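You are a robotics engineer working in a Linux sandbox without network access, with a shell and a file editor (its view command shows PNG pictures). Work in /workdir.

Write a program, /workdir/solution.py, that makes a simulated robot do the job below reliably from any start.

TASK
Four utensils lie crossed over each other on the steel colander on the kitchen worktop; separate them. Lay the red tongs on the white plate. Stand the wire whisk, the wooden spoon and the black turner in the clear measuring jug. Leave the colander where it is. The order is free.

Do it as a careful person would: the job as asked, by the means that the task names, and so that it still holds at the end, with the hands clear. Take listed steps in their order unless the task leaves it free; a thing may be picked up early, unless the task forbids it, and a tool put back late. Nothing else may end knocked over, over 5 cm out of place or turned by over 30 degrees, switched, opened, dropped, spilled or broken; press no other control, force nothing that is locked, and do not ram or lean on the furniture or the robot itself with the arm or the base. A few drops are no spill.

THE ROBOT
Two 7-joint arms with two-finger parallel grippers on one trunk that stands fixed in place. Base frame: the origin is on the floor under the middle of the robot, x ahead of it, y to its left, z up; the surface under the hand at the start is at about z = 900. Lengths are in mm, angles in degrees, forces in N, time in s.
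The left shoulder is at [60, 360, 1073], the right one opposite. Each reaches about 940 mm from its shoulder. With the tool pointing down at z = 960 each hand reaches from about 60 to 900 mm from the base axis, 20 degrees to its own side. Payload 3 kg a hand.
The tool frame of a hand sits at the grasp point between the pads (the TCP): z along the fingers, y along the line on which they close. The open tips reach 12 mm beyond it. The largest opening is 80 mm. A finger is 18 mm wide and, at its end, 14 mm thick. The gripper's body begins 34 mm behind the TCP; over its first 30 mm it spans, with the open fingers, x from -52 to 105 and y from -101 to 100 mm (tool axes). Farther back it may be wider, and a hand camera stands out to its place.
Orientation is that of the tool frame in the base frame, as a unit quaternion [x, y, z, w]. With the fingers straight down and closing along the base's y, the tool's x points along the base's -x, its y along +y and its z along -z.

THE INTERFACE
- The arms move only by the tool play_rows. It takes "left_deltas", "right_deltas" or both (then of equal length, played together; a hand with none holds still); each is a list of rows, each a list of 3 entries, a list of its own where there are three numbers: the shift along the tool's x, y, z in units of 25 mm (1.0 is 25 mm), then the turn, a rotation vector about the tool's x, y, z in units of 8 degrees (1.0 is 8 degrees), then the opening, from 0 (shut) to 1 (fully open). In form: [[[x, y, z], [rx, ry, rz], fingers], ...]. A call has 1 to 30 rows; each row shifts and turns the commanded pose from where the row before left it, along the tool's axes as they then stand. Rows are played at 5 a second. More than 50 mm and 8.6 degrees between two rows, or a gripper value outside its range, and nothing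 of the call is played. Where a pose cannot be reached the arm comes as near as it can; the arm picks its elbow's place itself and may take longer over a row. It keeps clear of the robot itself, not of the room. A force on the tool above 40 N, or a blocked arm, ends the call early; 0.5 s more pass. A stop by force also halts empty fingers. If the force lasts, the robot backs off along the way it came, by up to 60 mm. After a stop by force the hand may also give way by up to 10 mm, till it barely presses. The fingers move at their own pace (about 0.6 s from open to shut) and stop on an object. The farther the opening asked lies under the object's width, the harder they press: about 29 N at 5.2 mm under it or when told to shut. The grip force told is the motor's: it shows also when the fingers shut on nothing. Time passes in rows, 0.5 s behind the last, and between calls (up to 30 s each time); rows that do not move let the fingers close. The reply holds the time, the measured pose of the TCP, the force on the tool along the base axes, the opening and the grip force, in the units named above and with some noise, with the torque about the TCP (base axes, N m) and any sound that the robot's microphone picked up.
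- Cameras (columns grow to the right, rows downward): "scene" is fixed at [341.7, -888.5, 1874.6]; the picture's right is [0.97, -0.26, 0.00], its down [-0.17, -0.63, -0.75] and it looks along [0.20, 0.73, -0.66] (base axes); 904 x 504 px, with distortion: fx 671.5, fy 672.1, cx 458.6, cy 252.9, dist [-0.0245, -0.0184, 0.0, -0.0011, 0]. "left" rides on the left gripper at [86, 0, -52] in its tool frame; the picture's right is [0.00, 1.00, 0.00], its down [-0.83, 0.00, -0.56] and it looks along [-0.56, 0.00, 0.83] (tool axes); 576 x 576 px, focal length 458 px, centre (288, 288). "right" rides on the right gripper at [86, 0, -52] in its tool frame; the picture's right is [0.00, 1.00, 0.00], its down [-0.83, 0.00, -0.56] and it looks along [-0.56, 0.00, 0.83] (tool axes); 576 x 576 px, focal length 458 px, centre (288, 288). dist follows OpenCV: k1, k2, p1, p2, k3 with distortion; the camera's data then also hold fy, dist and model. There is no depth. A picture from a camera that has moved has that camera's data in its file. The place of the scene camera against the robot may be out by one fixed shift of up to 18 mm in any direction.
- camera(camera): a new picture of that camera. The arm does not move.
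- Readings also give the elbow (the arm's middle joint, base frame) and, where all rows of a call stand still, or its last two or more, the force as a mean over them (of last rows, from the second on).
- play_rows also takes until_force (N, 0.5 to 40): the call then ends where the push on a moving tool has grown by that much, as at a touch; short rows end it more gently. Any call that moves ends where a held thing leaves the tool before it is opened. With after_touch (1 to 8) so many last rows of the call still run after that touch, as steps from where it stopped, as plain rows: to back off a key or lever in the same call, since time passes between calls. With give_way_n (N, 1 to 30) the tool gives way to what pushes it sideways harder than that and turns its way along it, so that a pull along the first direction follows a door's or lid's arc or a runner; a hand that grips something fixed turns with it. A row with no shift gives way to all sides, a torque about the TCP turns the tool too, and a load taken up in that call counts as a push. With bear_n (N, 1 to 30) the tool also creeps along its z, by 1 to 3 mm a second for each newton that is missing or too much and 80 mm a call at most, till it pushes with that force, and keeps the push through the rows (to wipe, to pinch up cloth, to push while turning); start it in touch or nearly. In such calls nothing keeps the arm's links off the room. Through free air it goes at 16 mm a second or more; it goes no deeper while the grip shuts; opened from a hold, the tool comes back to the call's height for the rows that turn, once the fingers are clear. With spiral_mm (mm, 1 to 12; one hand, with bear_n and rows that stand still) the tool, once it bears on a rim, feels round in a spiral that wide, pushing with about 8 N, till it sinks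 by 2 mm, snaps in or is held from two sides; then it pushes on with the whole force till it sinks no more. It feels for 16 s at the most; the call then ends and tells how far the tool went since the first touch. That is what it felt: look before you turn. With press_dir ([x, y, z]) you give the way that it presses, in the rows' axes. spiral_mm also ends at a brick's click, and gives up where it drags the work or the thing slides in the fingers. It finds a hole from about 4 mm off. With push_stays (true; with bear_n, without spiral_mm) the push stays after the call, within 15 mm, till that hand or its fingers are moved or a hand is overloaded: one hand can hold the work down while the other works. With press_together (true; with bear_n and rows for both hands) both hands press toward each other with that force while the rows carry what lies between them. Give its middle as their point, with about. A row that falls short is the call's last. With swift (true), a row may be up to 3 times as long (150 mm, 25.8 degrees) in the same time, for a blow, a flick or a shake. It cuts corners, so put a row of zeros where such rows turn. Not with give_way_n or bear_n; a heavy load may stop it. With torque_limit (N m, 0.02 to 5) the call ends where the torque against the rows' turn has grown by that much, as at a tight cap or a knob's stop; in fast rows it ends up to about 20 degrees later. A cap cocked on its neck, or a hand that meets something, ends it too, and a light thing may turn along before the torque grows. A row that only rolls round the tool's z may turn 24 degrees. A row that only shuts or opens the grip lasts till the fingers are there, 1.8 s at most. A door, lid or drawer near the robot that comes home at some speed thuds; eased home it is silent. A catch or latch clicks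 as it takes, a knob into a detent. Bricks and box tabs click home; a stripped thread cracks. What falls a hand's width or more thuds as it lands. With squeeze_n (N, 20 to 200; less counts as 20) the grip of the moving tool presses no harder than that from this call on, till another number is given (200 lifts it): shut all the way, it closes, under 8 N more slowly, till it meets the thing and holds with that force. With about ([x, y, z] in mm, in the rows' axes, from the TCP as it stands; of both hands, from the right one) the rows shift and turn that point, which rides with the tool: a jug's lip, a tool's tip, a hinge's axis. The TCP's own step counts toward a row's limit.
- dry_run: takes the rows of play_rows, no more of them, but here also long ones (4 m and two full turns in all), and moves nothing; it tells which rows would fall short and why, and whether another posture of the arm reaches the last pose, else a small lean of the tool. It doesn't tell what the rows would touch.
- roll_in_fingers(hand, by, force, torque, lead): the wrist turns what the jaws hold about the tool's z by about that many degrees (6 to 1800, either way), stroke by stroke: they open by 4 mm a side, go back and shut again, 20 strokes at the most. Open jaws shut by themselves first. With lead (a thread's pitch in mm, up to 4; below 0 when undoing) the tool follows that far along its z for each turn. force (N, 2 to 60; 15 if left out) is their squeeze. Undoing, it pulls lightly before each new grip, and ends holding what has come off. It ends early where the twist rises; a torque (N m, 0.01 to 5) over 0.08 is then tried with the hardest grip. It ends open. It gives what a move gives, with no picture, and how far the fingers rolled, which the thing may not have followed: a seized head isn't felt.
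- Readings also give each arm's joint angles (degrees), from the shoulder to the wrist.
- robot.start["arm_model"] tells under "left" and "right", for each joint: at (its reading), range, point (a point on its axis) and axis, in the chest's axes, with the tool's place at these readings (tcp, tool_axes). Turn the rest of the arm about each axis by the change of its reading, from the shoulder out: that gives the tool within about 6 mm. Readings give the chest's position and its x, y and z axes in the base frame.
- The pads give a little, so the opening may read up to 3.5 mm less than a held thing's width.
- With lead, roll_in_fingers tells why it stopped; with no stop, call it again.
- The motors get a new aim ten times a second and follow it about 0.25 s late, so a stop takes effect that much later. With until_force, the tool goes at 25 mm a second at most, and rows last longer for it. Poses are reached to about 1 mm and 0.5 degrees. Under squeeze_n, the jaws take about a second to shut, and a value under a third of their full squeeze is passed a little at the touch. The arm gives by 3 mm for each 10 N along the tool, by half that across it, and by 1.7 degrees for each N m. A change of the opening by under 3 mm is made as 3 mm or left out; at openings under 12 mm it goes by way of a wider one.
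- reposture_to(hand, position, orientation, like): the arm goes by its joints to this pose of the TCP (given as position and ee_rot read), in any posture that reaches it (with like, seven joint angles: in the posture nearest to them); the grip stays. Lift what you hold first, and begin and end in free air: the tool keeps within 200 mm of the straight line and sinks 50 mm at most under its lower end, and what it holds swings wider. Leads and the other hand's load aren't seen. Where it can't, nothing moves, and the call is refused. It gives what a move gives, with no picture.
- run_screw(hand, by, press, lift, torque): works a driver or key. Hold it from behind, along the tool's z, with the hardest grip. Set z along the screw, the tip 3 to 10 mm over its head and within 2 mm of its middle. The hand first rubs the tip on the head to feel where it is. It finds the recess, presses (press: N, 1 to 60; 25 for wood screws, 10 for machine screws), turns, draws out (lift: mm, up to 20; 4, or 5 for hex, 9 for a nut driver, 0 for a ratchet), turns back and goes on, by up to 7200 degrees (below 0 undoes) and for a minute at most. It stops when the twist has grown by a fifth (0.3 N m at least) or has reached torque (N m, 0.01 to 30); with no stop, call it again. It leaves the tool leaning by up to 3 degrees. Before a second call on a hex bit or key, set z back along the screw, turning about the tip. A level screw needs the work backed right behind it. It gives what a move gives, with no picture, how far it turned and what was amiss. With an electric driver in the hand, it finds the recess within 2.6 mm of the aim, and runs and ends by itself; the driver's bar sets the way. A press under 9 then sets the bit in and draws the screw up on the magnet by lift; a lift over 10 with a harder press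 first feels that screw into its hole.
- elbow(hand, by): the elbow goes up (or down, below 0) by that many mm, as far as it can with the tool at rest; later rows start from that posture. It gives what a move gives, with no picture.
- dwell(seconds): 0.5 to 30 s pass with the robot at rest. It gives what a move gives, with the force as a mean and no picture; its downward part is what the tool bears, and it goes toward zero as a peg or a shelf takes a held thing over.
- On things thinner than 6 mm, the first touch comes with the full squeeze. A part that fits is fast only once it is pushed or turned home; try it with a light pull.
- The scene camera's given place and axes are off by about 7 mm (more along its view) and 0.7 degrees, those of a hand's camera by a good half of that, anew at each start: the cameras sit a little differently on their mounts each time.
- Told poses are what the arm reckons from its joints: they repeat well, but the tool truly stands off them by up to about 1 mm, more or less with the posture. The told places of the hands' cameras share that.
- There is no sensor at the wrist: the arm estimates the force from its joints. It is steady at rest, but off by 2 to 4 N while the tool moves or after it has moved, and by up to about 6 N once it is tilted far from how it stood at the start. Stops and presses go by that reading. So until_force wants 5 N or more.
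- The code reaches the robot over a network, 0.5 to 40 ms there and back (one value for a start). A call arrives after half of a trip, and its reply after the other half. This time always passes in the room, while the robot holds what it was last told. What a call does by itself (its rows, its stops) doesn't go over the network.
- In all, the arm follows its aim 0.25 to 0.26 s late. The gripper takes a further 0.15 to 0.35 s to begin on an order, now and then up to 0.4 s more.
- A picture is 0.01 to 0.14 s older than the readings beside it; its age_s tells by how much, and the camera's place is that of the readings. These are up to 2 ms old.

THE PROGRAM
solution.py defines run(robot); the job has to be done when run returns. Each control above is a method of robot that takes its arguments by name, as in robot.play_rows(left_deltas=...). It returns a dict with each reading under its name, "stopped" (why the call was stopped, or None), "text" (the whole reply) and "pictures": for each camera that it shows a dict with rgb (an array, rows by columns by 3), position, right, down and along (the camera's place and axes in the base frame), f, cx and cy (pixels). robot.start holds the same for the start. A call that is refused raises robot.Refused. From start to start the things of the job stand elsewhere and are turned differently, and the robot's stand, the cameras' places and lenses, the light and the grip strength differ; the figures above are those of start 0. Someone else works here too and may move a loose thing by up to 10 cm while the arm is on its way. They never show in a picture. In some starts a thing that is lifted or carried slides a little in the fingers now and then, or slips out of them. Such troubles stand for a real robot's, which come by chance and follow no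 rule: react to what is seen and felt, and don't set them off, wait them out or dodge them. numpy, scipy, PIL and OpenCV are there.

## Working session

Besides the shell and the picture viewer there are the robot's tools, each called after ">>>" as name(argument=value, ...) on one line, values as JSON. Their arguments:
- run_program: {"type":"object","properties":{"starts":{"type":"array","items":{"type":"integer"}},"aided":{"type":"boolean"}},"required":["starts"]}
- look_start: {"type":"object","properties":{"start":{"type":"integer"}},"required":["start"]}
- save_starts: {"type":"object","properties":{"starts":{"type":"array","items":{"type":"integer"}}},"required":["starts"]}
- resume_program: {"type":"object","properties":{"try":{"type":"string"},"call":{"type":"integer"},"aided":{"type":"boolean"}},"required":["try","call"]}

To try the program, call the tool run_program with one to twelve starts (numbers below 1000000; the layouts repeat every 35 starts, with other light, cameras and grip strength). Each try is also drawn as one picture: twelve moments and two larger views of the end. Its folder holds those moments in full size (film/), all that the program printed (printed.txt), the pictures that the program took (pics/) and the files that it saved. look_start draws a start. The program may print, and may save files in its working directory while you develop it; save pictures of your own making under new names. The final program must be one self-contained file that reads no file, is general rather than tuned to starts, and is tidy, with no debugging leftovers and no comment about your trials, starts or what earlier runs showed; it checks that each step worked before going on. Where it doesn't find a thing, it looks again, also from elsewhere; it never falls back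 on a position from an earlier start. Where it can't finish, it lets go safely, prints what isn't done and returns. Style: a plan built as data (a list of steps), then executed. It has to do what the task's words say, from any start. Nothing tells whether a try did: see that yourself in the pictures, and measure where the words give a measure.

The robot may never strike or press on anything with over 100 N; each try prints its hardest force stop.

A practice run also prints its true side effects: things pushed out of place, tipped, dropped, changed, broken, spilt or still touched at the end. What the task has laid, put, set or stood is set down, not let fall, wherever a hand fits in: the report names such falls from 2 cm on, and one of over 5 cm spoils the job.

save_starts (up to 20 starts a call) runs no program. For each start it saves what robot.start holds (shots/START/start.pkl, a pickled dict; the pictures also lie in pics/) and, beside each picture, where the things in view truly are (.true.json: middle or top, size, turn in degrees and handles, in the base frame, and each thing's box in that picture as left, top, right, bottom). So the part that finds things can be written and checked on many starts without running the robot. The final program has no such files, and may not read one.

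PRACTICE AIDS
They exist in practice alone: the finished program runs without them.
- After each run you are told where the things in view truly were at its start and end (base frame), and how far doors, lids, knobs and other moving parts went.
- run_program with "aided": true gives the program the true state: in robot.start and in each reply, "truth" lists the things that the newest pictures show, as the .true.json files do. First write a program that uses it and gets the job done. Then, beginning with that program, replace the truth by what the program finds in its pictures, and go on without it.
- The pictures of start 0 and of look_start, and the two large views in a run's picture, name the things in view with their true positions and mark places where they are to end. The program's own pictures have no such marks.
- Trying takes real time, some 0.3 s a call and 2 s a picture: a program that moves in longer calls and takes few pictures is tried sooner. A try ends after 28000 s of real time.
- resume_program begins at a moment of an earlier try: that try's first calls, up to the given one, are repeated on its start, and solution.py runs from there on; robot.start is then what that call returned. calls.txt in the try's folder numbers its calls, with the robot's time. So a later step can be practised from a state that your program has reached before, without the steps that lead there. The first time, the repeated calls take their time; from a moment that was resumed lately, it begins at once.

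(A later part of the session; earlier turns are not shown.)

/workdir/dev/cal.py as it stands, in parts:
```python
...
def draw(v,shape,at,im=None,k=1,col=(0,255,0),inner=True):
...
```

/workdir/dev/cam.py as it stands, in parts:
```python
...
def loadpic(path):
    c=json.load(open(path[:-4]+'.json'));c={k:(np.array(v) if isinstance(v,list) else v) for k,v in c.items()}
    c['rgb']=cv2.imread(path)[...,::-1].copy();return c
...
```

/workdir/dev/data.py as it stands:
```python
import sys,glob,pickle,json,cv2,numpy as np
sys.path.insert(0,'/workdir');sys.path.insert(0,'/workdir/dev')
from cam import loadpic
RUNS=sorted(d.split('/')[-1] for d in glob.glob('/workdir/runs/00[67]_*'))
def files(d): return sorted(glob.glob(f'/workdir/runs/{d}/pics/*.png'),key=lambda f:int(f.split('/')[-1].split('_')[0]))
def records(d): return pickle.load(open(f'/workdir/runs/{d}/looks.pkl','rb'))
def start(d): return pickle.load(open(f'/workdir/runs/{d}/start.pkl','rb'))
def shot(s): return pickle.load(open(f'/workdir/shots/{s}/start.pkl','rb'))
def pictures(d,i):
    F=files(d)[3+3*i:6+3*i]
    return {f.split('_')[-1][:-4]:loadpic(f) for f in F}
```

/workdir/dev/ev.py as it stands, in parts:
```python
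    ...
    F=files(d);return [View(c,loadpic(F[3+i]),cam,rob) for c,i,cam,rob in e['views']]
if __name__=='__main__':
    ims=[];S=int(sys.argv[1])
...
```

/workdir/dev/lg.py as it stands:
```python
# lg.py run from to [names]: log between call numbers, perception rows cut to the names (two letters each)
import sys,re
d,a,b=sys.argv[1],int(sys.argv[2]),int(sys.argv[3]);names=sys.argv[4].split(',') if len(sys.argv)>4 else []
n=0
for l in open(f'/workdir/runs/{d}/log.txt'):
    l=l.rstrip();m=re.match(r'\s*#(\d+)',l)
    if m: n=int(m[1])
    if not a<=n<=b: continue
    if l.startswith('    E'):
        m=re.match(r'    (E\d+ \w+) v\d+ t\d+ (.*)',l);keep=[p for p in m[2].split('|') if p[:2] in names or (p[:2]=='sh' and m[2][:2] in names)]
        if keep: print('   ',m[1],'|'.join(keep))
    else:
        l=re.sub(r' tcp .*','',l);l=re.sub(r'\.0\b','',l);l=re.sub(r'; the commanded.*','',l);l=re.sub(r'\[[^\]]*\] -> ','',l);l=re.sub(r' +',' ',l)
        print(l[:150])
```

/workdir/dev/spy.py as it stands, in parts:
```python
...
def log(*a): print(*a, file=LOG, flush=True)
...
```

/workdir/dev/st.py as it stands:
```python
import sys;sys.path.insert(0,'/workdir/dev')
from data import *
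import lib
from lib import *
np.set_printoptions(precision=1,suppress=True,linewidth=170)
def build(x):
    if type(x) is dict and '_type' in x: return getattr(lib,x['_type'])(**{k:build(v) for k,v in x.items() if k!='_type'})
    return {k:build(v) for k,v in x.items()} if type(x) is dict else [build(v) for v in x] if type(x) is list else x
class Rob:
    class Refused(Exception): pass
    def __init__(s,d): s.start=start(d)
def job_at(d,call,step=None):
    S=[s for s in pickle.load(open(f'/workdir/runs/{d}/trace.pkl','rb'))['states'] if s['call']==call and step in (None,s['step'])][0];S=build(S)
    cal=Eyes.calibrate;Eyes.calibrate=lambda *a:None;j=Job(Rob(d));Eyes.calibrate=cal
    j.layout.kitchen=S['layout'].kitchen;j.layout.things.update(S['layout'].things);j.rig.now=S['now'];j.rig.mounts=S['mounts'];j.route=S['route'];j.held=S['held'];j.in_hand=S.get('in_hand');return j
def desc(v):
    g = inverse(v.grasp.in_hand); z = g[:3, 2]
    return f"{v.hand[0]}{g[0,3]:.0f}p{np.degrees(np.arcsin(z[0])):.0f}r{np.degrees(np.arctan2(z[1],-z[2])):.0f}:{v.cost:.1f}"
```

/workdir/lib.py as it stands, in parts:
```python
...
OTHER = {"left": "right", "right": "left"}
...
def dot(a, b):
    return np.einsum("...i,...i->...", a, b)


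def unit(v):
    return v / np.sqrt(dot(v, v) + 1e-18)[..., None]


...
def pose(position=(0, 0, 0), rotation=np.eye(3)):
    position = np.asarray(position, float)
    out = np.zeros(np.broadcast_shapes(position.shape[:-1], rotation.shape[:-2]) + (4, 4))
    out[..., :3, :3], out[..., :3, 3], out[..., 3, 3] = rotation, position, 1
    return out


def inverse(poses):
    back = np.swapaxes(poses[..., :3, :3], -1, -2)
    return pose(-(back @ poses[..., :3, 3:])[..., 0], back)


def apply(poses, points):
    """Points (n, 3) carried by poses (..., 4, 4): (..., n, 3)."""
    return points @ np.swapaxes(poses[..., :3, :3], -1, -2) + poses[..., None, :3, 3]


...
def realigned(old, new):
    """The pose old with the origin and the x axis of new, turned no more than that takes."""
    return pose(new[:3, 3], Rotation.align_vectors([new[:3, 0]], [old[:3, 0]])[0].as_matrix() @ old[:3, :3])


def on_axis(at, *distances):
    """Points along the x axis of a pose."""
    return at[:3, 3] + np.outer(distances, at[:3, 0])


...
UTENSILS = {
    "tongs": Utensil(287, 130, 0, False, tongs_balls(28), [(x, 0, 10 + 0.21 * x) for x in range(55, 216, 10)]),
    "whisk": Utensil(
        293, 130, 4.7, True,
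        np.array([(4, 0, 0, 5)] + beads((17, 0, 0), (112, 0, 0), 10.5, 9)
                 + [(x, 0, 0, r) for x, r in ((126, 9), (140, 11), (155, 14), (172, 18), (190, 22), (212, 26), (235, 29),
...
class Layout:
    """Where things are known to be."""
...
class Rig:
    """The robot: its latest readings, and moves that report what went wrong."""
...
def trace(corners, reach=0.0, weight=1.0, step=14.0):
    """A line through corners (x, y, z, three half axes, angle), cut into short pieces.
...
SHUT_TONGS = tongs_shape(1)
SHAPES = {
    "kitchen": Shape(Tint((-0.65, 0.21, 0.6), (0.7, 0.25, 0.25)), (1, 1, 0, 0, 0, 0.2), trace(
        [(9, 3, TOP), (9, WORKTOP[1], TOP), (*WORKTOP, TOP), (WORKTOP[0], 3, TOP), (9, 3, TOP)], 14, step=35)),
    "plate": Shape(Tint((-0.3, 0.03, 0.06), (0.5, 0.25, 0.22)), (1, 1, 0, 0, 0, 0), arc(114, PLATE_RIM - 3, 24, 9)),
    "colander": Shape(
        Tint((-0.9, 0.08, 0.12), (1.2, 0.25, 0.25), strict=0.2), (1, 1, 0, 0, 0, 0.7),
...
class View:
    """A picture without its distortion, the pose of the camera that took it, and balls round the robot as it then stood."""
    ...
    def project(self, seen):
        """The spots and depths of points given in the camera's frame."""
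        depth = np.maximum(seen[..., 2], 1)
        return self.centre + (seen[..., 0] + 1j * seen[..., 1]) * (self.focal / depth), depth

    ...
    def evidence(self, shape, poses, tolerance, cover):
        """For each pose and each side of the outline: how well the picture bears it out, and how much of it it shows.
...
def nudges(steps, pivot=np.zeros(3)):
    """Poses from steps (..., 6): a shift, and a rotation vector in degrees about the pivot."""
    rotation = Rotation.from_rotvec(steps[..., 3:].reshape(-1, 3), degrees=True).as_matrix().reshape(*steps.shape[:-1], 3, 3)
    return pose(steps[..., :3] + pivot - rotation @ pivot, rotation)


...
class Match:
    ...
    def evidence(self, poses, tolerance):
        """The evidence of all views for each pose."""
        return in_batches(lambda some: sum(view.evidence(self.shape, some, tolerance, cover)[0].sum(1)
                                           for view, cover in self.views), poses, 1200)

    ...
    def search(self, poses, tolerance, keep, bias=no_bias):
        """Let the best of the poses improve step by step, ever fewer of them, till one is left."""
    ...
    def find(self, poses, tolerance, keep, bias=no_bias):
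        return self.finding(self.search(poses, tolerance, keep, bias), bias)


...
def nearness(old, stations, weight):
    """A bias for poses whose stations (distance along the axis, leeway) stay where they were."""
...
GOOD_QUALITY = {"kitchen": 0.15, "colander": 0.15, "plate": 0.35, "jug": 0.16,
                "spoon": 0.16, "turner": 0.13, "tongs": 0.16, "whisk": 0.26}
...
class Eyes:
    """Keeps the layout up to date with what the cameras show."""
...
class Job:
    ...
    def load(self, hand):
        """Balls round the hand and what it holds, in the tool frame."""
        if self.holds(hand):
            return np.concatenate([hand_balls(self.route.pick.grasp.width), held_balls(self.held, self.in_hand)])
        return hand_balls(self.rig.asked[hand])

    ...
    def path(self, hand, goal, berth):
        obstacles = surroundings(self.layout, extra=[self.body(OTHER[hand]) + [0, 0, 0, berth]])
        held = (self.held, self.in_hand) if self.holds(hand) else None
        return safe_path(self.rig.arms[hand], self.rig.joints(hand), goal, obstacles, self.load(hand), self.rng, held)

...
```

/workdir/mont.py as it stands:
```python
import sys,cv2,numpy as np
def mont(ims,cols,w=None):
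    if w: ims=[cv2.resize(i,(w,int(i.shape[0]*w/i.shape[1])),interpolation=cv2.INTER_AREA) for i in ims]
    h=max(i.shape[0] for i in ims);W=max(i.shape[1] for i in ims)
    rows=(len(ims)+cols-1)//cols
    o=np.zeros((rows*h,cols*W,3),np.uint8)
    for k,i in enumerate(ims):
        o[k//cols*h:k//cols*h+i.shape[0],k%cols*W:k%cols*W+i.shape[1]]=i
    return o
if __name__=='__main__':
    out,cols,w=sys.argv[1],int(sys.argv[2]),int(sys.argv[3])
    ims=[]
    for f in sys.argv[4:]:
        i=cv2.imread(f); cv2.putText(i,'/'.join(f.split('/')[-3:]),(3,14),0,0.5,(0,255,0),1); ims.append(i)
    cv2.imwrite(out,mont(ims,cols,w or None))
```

View /workdir/v/ov.png

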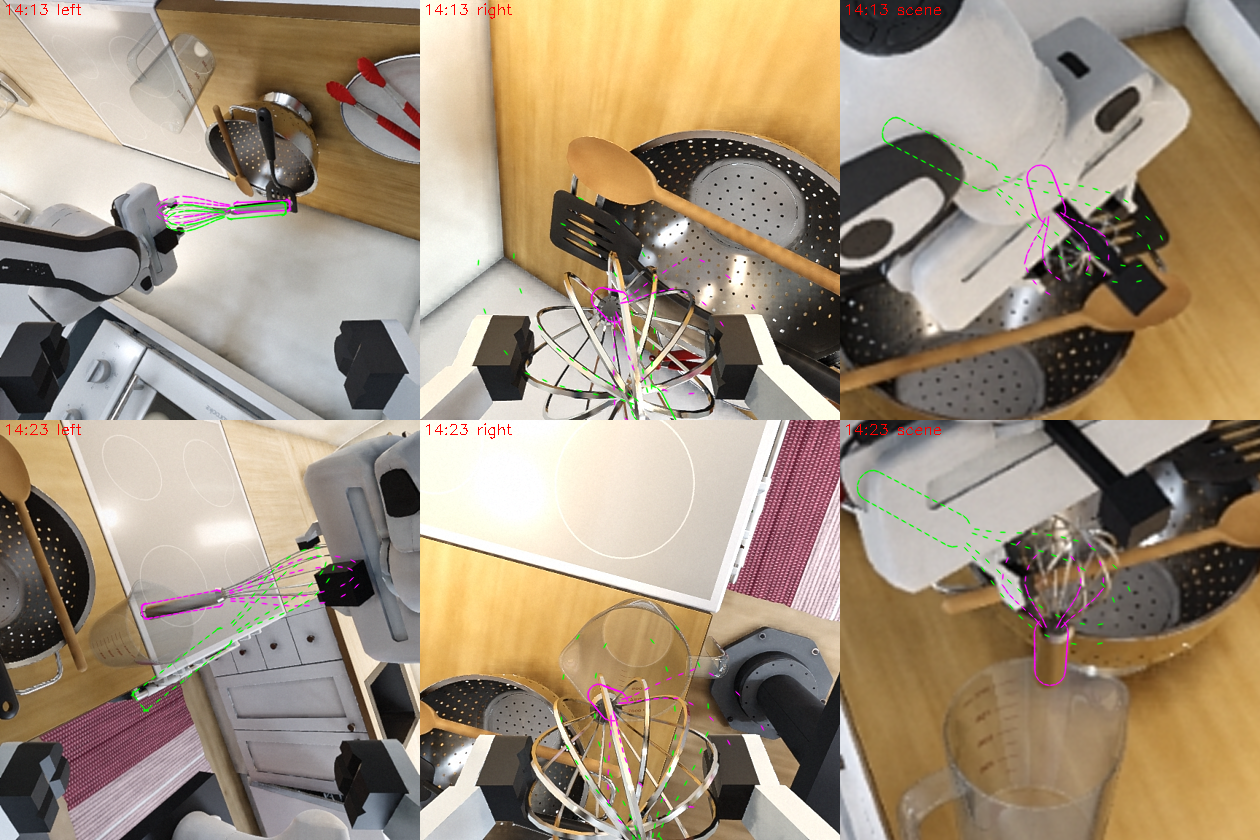

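```bash
cd /workdir; export OMP_NUM_THREADS=1 OPENBLAS_NUM_THREADS=1; cat > dev/inhand.py <<'EOF'
# inhand.py variant names... : re-run find_in_hand on recorded looks, chained from the planned grasp
import sys,time;sys.path.insert(0,'/workdir/dev')
from st import *
from cam import loadpic
cv2.setNumThreads(1)
MARK={'whisk':65,'spoon':90,'turner':58,'tongs':129}
def chains(names,pattern='01[0-9]_*'):
    for f in sorted(glob.glob(f'/workdir/runs/{pattern}/trace.pkl')+glob.glob('/workdir/runs/008_*/trace.pkl')):
        d=f.split('/')[-2];T=pickle.load(open(f,'rb'));S=[s for s in T['states'] if s['step']=='take'];C={}
        for i,e in enumerate(T['events']):
            if e['method']=='find_in_hand' and e['args'][1] in names:
                s=[s for s in S if s['call']<=e['call']][-1];C.setdefault(s['call'],(build(s['route']).pick,[]))[1].append((i,e))
        for pick,E in C.values(): yield d,pick,E
def eyes_at(d,e):
    cal=Eyes.calibrate;Eyes.calibrate=lambda *a:None;rig=Rig(Rob(d));rig.now=e['now'];eyes=Eyes(rig,Layout(e['kitchen'],dict(e['before'])));Eyes.calibrate=cal
    F=files(d);eyes.views=[View(c,loadpic(F[3+i]),cam,rob) for c,i,cam,rob in e['views']];return eyes
def test(variants,names):
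    errs={k:[] for k in variants}
    for d,pick,E in chains(names):
        n=E[0][1]['args'][1];cur={k:pick.grasp.in_hand for k in variants};rows={k:[] for k in variants}
        for i,e in E:
            eyes=eyes_at(d,e);tool=eyes.rig.tool(pick.hand);t=on_axis(inverse(tool)@e['truth'][n],MARK[n])[0]
            for k,f in variants.items():
                cur[k]=f(eyes,pick.hand,n,pick.grasp,cur[k]);p=on_axis(cur[k],MARK[n]-{'whisk':4}.get(n,0))[0]
                er=np.linalg.norm((p-t)*[1,n!='tongs',1]);rows[k].append(round(er));errs[k].append(er)
        if max(max(r) for r in rows.values())>7: print(d[:3],d[9:],E[0][0],n[:2],desc(pick)[:-4],' | '.join(' '.join(map(str,r)) for r in rows.values()),flush=True)
    for k,v in errs.items(): print(k,len(v),np.percentile(v,[50,75,90,97,100]))
EOF
cat > /tmp/ih1.py <<'EOF'
import sys;sys.path.insert(0,'/workdir/dev')
from inhand import *
def pinched(tool,name,grasp):
    back=inverse(tool);L=UTENSILS[name].length
    def bias(poses):
        local=back@poses;axis,origin=local[:,:3,0],local[:,:3,3]
        near=origin-dot(origin,axis)[:,None]*axis
        n0=on_axis(grasp.in_hand,grasp.along)[0]
        return -0.02*((axis[:,1]/0.06)**2+(near[:,1]/2.5)**2+(np.hypot(near[:,0]-n0[0],near[:,2]-n0[2])/8)**2)
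    return bias
def make(own,sweep=True):
    def f(eyes,hand,name,grasp,in_hand):
        views=[v for v in eyes.views if v.name!=hand or own]
        match,tool=eyes.match(name,views,shape=SHUT_TONGS if name=='tongs' else None),eyes.rig.tool(hand)
        stay=nearness(tool@in_hand,[(inverse(in_hand)[0,3],4),(0,15),(UTENSILS[name].length,15)],0.04);pin=pinched(tool,name,grasp)
        bias=lambda p:stay(p)+pin(p)
        steps=eyes.rng.normal(size=(12000,6))*(12,1,6,3,35,3)*eyes.rng.random((12000,1))**0.6
        P=tool@nudges(steps)@in_hand;P=P[np.argsort(-match.evidence(P,5)-bias(P))[:100]]
        found=match.find(P,5,100,bias)
        return realigned(in_hand,inverse(tool)@found.at) if found.quality>0.5*GOOD_QUALITY[name] else in_hand
    return f
if __name__=='__main__': test({'pin':make(True),'pin-own':make(False)},sys.argv[1:])
EOF
(python3 /tmp/ih1.py whisk > /tmp/o1.txt &  python3 /tmp/ih1.py spoon turner tongs > /tmp/o2.txt; wait); cat /tmp/o1.txt /tmp/o2.txt
```

```text
008 5 11 wh r230p-10r30 6 7 | 11 8
010 1 18 wh r250p0r30 9 9 8 | 8 10 7
010 6 17 wh r230p0r-20 7 9 | 9 11
010 7 15 wh r230p10r30 26 | 59
011 4 21 wh r202p-10r-20 32 2 3 3 | 31 2 2 4
011 6 13 wh r240p0r-20 9 8 7 | 7 5 5
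012 1 17 wh r230p0r30 10 12 5 6 29 25 20 | 21 23 4 5 11 7 8
012 11 13 wh r250p-30r50 5 6 9 | 4 4 7
012 12 41 wh r202p0r0 5 10 8 10 2 1 | 5 10 8 10 2 1
012 14 13 wh r230p-10r30 41 42 8 9 3 52 55 36 36 26 31 33 | 40 41 8 11 6 8 1 25 25 26 31 34
012 15 13 wh r230p-10r30 6 24 23 24 | 7 8 4 5
012 16 13 wh r230p-10r30 7 12 11 | 2 1 1
012 17 13 wh r250p-30r30 6 4 15 3 3 4 | 6 3 15 4 5 4
012 7 15 wh r215p0r30 116 118 9 9 7 | 116 118 9 9 7
pin 88 [  6.9  11.7  32.4  52.8 117.8]
pin-own 88 [  5.9   9.4  25.5  48.5 117.8]
008 0 4 to r175p30r-10 9 9 | 9 9
008 0 26 tu l201p-30r0 3 6 8 | 1 5 6
008 3 4 to r155p-30r0 10 9 | 9 8
008 5 4 to r155p-20r0 9 9 | 9 9
010 1 5 to r155p-10r0 9 9 | 9 9
010 1 40 tu r181p0r-10 7 8 | 7 7
010 10 4 to r175p-10r0 10 8 | 10 9
010 4 11 to r74p20r-30 12 12 | 12 13
010 6 8 to r74p20r-20 10 10 10 | 10 10 10
010 6 42 sp r101p30r60 121 120 | 120 118
010 7 4 to l155p0r0 10 9 9 10 | 9 9 10 9
010 8 4 to l75p20r0 11 11 | 11 11
010 9 4 to l155p20r0 11 12 | 10 11
011 4 12 to r75p40r-10 10 12 12 | 10 12 12
011 4 32 tu r181p-10r-30 8 1 2 | 4 1 2
011 6 4 to r74p20r-20 12 11 10 | 11 11 10
012 1 4 to r155p20r10 13 11 10 | 10 10 8
012 11 4 to l155p-10r0 11 11 11 | 11 11 11
012 12 4 to r73p30r-20 9 8 9 9 | 7 7 11 11
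012 12 60 to r115p0r0 4 11 11 | 4 11 11
012 12 88 to r115p0r0 10 | 8
012 14 4 to r155p0r0 12 12 11 | 11 12 11
012 15 4 to r155p-10r0 10 10 9 | 11 10 9
012 16 4 to r155p-10r0 9 11 10 | 10 12 11
012 17 4 to r155p-10r0 10 8 8 | 9 13 12
012 7 4 to l155p0r0 9 9 10 10 | 9 10 10 10
pin 170 [  3.6   9.4  11.   11.9 121. ]
pin-own 170 [  3.8   9.4  11.   12.1 119.9]
```

```bash
cd /workdir; export OMP_NUM_THREADS=1 OPENBLAS_NUM_THREADS=1; cat > /tmp/ih2.py <<'EOF'
import sys;sys.path.insert(0,'/workdir/dev');sys.path.insert(0,'/tmp')
from ih1 import *
from cal import draw,mont
want=[a.split(':') for a in sys.argv[1:]];ims=[];f=make(False)
for d,pick,E in chains(['whisk']):
    last=[int(i) for r,i in want if r==d]
    if not last or not any(i in last for i,_ in E): continue
    cur=pick.grasp.in_hand
    for i,e in E:
        if i>max(last): break
        eyes=eyes_at(d,e);tool=eyes.rig.tool(pick.hand);cur=f(eyes,pick.hand,'whisk',pick.grasp,cur)
        if i in last:
            t=inverse(tool)@e['truth']['whisk'];hp=on_axis(t,65)[0];c=on_axis(pick.grasp.in_hand,pick.grasp.along)[0];x=unit(c-hp);tr=tool@realigned(cur,pose(hp-61*x,np.column_stack([x,x,x])))
            m=eyes.match('whisk');print(d,i,'est',on_axis(cur,61,235).ravel(),'true',hp)
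            for v,cov in m.views: print('   ',v.name,*[np.round(v.evidence(SHAPES['whisk'],p[None],2.,cov).sum(-1).ravel(),2).tolist() for p in (tool@cur,tr)])
            v=[v for v in eyes.views if v.name==OTHER[pick.hand]][0];k=1.5
            im=draw(v,SHAPES['whisk'],tr,None,k,(255,0,255),False);draw(v,SHAPES['whisk'],tool@cur,im,k,(0,255,0),False)
            z=v.project(apply(inverse(v.camera)@tr,SHAPES['whisk'].middle[None]))[0][0]*k;S=420;im=np.pad(im,((S//2,S),(S//2,S),(0,0)));y,x=int(np.clip(z.imag,0,860)),int(np.clip(z.real,0,860));im=im[y:y+S,x:x+S].copy()
            cv2.putText(im,f'{d}:{i}',(3,14),0,.5,(0,0,255));ims.append(im)
cv2.imwrite('/workdir/v/ov.png',mont(ims,3))
EOF
python3 /tmp/ih2.py 012_start7:15 010_start7:15 012_start14:13 012_start14:27 012_start14:35 012_start1:17; python3 dev/lg.py 012_start7 78 125 wh | cut -c1-120
```

```text
010_start7 15 est [-162.4    0.9   29.4   10.4    0.3    9.2] true [-171.9  -24.5  -24.1]
    left [0.10999999940395355, 0.6499999761581421] [0.1599999964237213, 0.4699999988079071]
    right [0.05999999865889549, 0.23999999463558197] [0.15000000596046448, 0.17000000178813934]
    scene [0.11999999731779099, 0.7799999713897705] [0.009999999776482582, 0.23000000417232513]
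012_start1 17 est [-161.5   -1.    56.9    3.8   -0.     2.7] true [-152.8   -7.8   75.7]
    left [0.4099999964237213, 0.8899999856948853] [0.36000001430511475, 0.8799999952316284]
    right [-0.009999999776482582, 0.09000000357627869] [0.0, 0.029999999329447746]
    scene [0.009999999776482582, 0.03999999910593033] [0.0, 0.019999999552965164]
012_start14 13 est [-141.3    2.1   92.1    5.3    0.4   -1.6] true [-123.6  -13.2  126.6]
    left [0.3199999928474426, 0.6899999976158142] [0.25999999046325684, 0.6700000166893005]
    right [0.0, 0.0] [0.019999999552965164, 0.09000000357627869]
    scene [-0.009999999776482582, 0.05999999865889549] [-0.0, 0.009999999776482582]
012_start14 27 est [-91.7   3.8 152.   -1.7   0.3   3.1] true [-110.1  -18.3  138.2]
    left [0.4399999976158142, 0.8299999833106995] [0.38999998569488525, 0.8299999833106995]
    right [-0.009999999776482582, 0.25999999046325684] [0.03999999910593033, 0.1599999964237213]
    scene [-0.0, 0.3499999940395355] [-0.009999999776482582, 0.1599999964237213]
012_start14 35 est [-124.1   -4.1  124.3    2.4   -0.1    4.9] true [-104.3  -24.3  142.8]
    left [0.46000000834465027, 0.9300000071525574] [0.44999998807907104, 0.9300000071525574]
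    right [-0.0, 0.03999999910593033] [0.05000000074505806, 0.1899999976158142]
    scene [0.019999999552965164, 0.07999999821186066] [-0.0, 0.05000000074505806]
012_start7 15 est [-154.    -0.     2.5   20.     0.     2.5] true [-119.4  -10.5  112.2]
    left [0.009999999776482582, 0.07000000029802322] [0.0, 0.0]
    right [-0.029999999329447746, 0.23999999463558197] [0.0, 0.07000000029802322]
    scene [-0.019999999552965164, 0.10999999940395355] [-0.0, 0.0]
#84 t170 put whisk
#84 t170 choose_place whisk
 #85 t185 inhand whisk [-114. -11. 117. -53. 0. 65.] w 53.4
 route r215p0r30:2.4 jug 1.9 cpu 10
 #86 t188 inhand whisk [-104. -11. 127. -48. 0. 70.] w 53.4
 #87 t189 inhand whisk [-92. -11. 137. -42. 1. 75.] w 53.1
 #88 t191 inhand whisk [-96. -11. 135. -44. 1. 74.] w 53.1
 #89 t192 inhand whisk [-113. -10. 120. -52. 1. 67.] w 53.1
 #90 t193 inhand whisk [-119. -9. 111. -56. 2. 63.] w 53.1
    E19 fin wh e102,114 q19/2.3|shift [ 14.   5.   5.   6. -27.   4.]
#94 t198 choose_place whisk
 route r215p0r30:2.4 jug 1.4 cpu 10
    E21 fin wh e90,109 q15/2.2|shift [ 6.  6. 12.  2.  0. -4.]
    E23 fin wh e102,116 q17/1.8|shift [ -1.   4. -17.  -0.  -2.   8.]
 #106 t223 inhand whisk [-127. -8. 101. -60. 2. 57.] w 52.8
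 #107 t227 inhand whisk [-130. -7. 96. -61. 2. 54.] w 52.8
 #108 t229 play_rows moved whisk [640, -215, 1046] z [899, 1193] yaw 125
 #109 t230 play_rows moved whisk [626, -182, 1035] z [890, 1180] yaw 118
 #111 t230 camera moved whisk [625, -176, 1030] z [888, 1172] yaw 118
    E25 fol wh e11,21 m230 q-1/1.9>27/1.4>30/1.3
#112 t230 inspect whisk
    E26 fol wh e9,22 q37/2.0>35/2.0
#117 t239 choose_route spoon
 route r181p0r20:0.3 jug 3.8 cpu 7
#117 t239 approach spoon
    E27 fol wh e9,22 q34/1.0>29/1.6
```

View /workdir/v/ov.png

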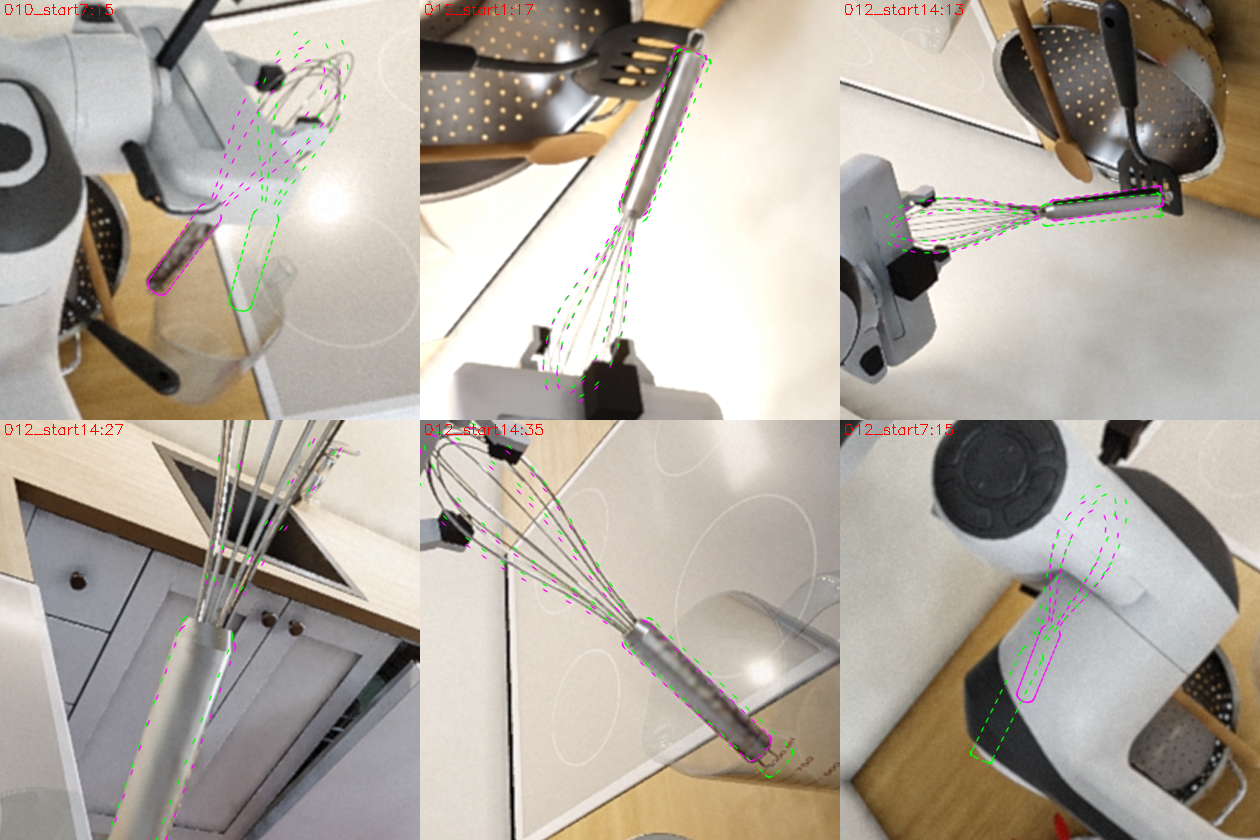

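```bash
cd /workdir; export OMP_NUM_THREADS=1 OPENBLAS_NUM_THREADS=1; cat > /tmp/piv2.py <<'EOF'
import re,glob,sys,numpy as np
rows=[]
for f in sorted(glob.glob('/workdir/runs/0*/log.txt')):
    route=None;first=True
    for l in open(f):
        if l.startswith('  route'): route=re.search(r'route (\S+):',l)[1]
        if re.match(r'#\d+ t\d+ take whisk',l): rows.append([route,f.split('/')[-2].replace('start',''),[],None])
        m=re.search(r'inhand whisk \[(.*?)\] w (\S+)',l)
        if m and rows:
            p=[float(x) for x in m[1].split()];rows[-1][2].append(p);rows[-1][3]=rows[-1][3] or m[2]
out=[]
for r,d,P,w in rows:
    if not P: continue
    x,p,ro=map(float,re.match(r'\w(\d+)p(-?\d+)r(-?\d+)',r).groups())
    if x<120: continue
    a=[np.degrees(np.arctan2(q[2],abs(q[0])))+p for q in P];out.append((x,f"{r}/{d}/w{w}:{max(a[:3]):.0f}"))
for x in sorted({round(o[0]/6) for o in out}): print(' '.join(o[1] for o in out if round(o[0]/6)==x))
EOF
python3 /tmp/piv2.py; python3 dev/lg.py 012_start12 82 104 wh,sp,tu | cut -c1-150; python3 dev/lg.py 012_start1 58 68 wh,sp | cut -c1-120; ls runs/012_start12/pics | wc -l
```

```text
r190p0r0/006_34/w41.2:38 l190p0r0/007_62/w40.3:1 l190p0r-20/008_0/w41.0:3
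r202p-10r-20/011_4/w47.0:15 r202p0r0/012_12/w48.6:43
r216p-20r0/006_2/w53.4:-3 l215p0r-20/007_35/w49.5:1 r215p0r30/009_13/w51.7:31 r216p-20r20/010_2/w52.1:7 r215p0r30/010_8/w54.1:8 r215p0r30/010_9/w51.8:8 r215p0r30/012_7/w53.6:46
r230p20r10/006_14/w53.4:11 r230p0r20/007_44/w54.5:1 r230p-10r30/008_5/w54.2:4 r230p0r-20/010_6/w52.8:2 r230p10r30/010_7/w53.9:41 r230p0r30/012_1/w54.3:28 r230p-10r30/012_14/w54.0:38 r230p-10r30/012_15/w52.6:3 r230p-10r30/012_16/w52.5:2
l240p0r-20/007_39/w52.9:0 l240p-10r-20/007_53/w52.7:2 r240p-10r-40/007_57/w54.2:1 l240p0r-20/010_4/w51.4:3 l240p0r-20/011_4/w51.8:36 r240p0r-20/011_6/w51.9:9
r245p0r30/006_1/w50.4:8
r250p0r30/007_36/w49.1:1 r251p-20r0/007_37/w48.9:1 r251p-30r50/007_38/w46.1:-1 r250p0r30/007_50/w47.8:0 r250p0r40/008_3/w49.6:5 r250p0r30/010_1/w49.0:40 r250p10r30/010_10/w47.9:6 r250p-30r50/012_11/w49.3:3 r250p-30r30/012_17/w50.4:17
#82 t198 choose_route whisk
 route l231p-20r-30:2.4 jug 2.2 cpu 13
#82 t198 approach whisk
    E17 fol sp e1,2 q75/1.6|tu e2,1 q59/2.1|wh e3,27 q54/2.2
#99 t251 take whisk
 #102 t260 play_rows moved whisk [724, -36, 1042] z [983, 1101] yaw 48
 #102 t260 play_rows moved spoon [904, -20, 1003] z [911, 1096] yaw 180
 #102 t260 play_rows moved turner [838, -64, 1033] z [1020, 1045] yaw -172
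 TROUBLE the fingers shut on nothing at the whisk
 width 0 of 56
#104 t265 survey
    E19 upd sp e3,5 m147 q-25/3.4>68/2.5>44/2.7>44/2.7|tu e2,3 m21 q54/4.0>10/4.3|wh e6,19 m149 q8/4.5>66/4.5>33/4.2>31/4.2
    E20 adj sp e4,3 q|tu e3,3 q|wh e5,19 q
#58 t108 choose_route whisk
 route r190p0r40:0.8 jug 2 cpu 11
#58 t108 approach whisk
    E12 fol sp e412,147 q15/0.4>19/0.5|wh e2,16 q56/1.7
#65 t128 take whisk
 #67 STOPPED stopped in row 2 (right hand): the force on the tool changed by as much as was asked
 #67 t135 play_rows moved whisk [898, -83, 1044] z [975, 1112] yaw -78
 #67 t135 play_rows moved spoon [809, -139, 1032] z [1021, 1043] yaw 0
 TROUBLE the right arm was stopped: stopped in row 2 (right hand): the force on the tool changed by as much as was asked
 width 67.6 of 44
424
```

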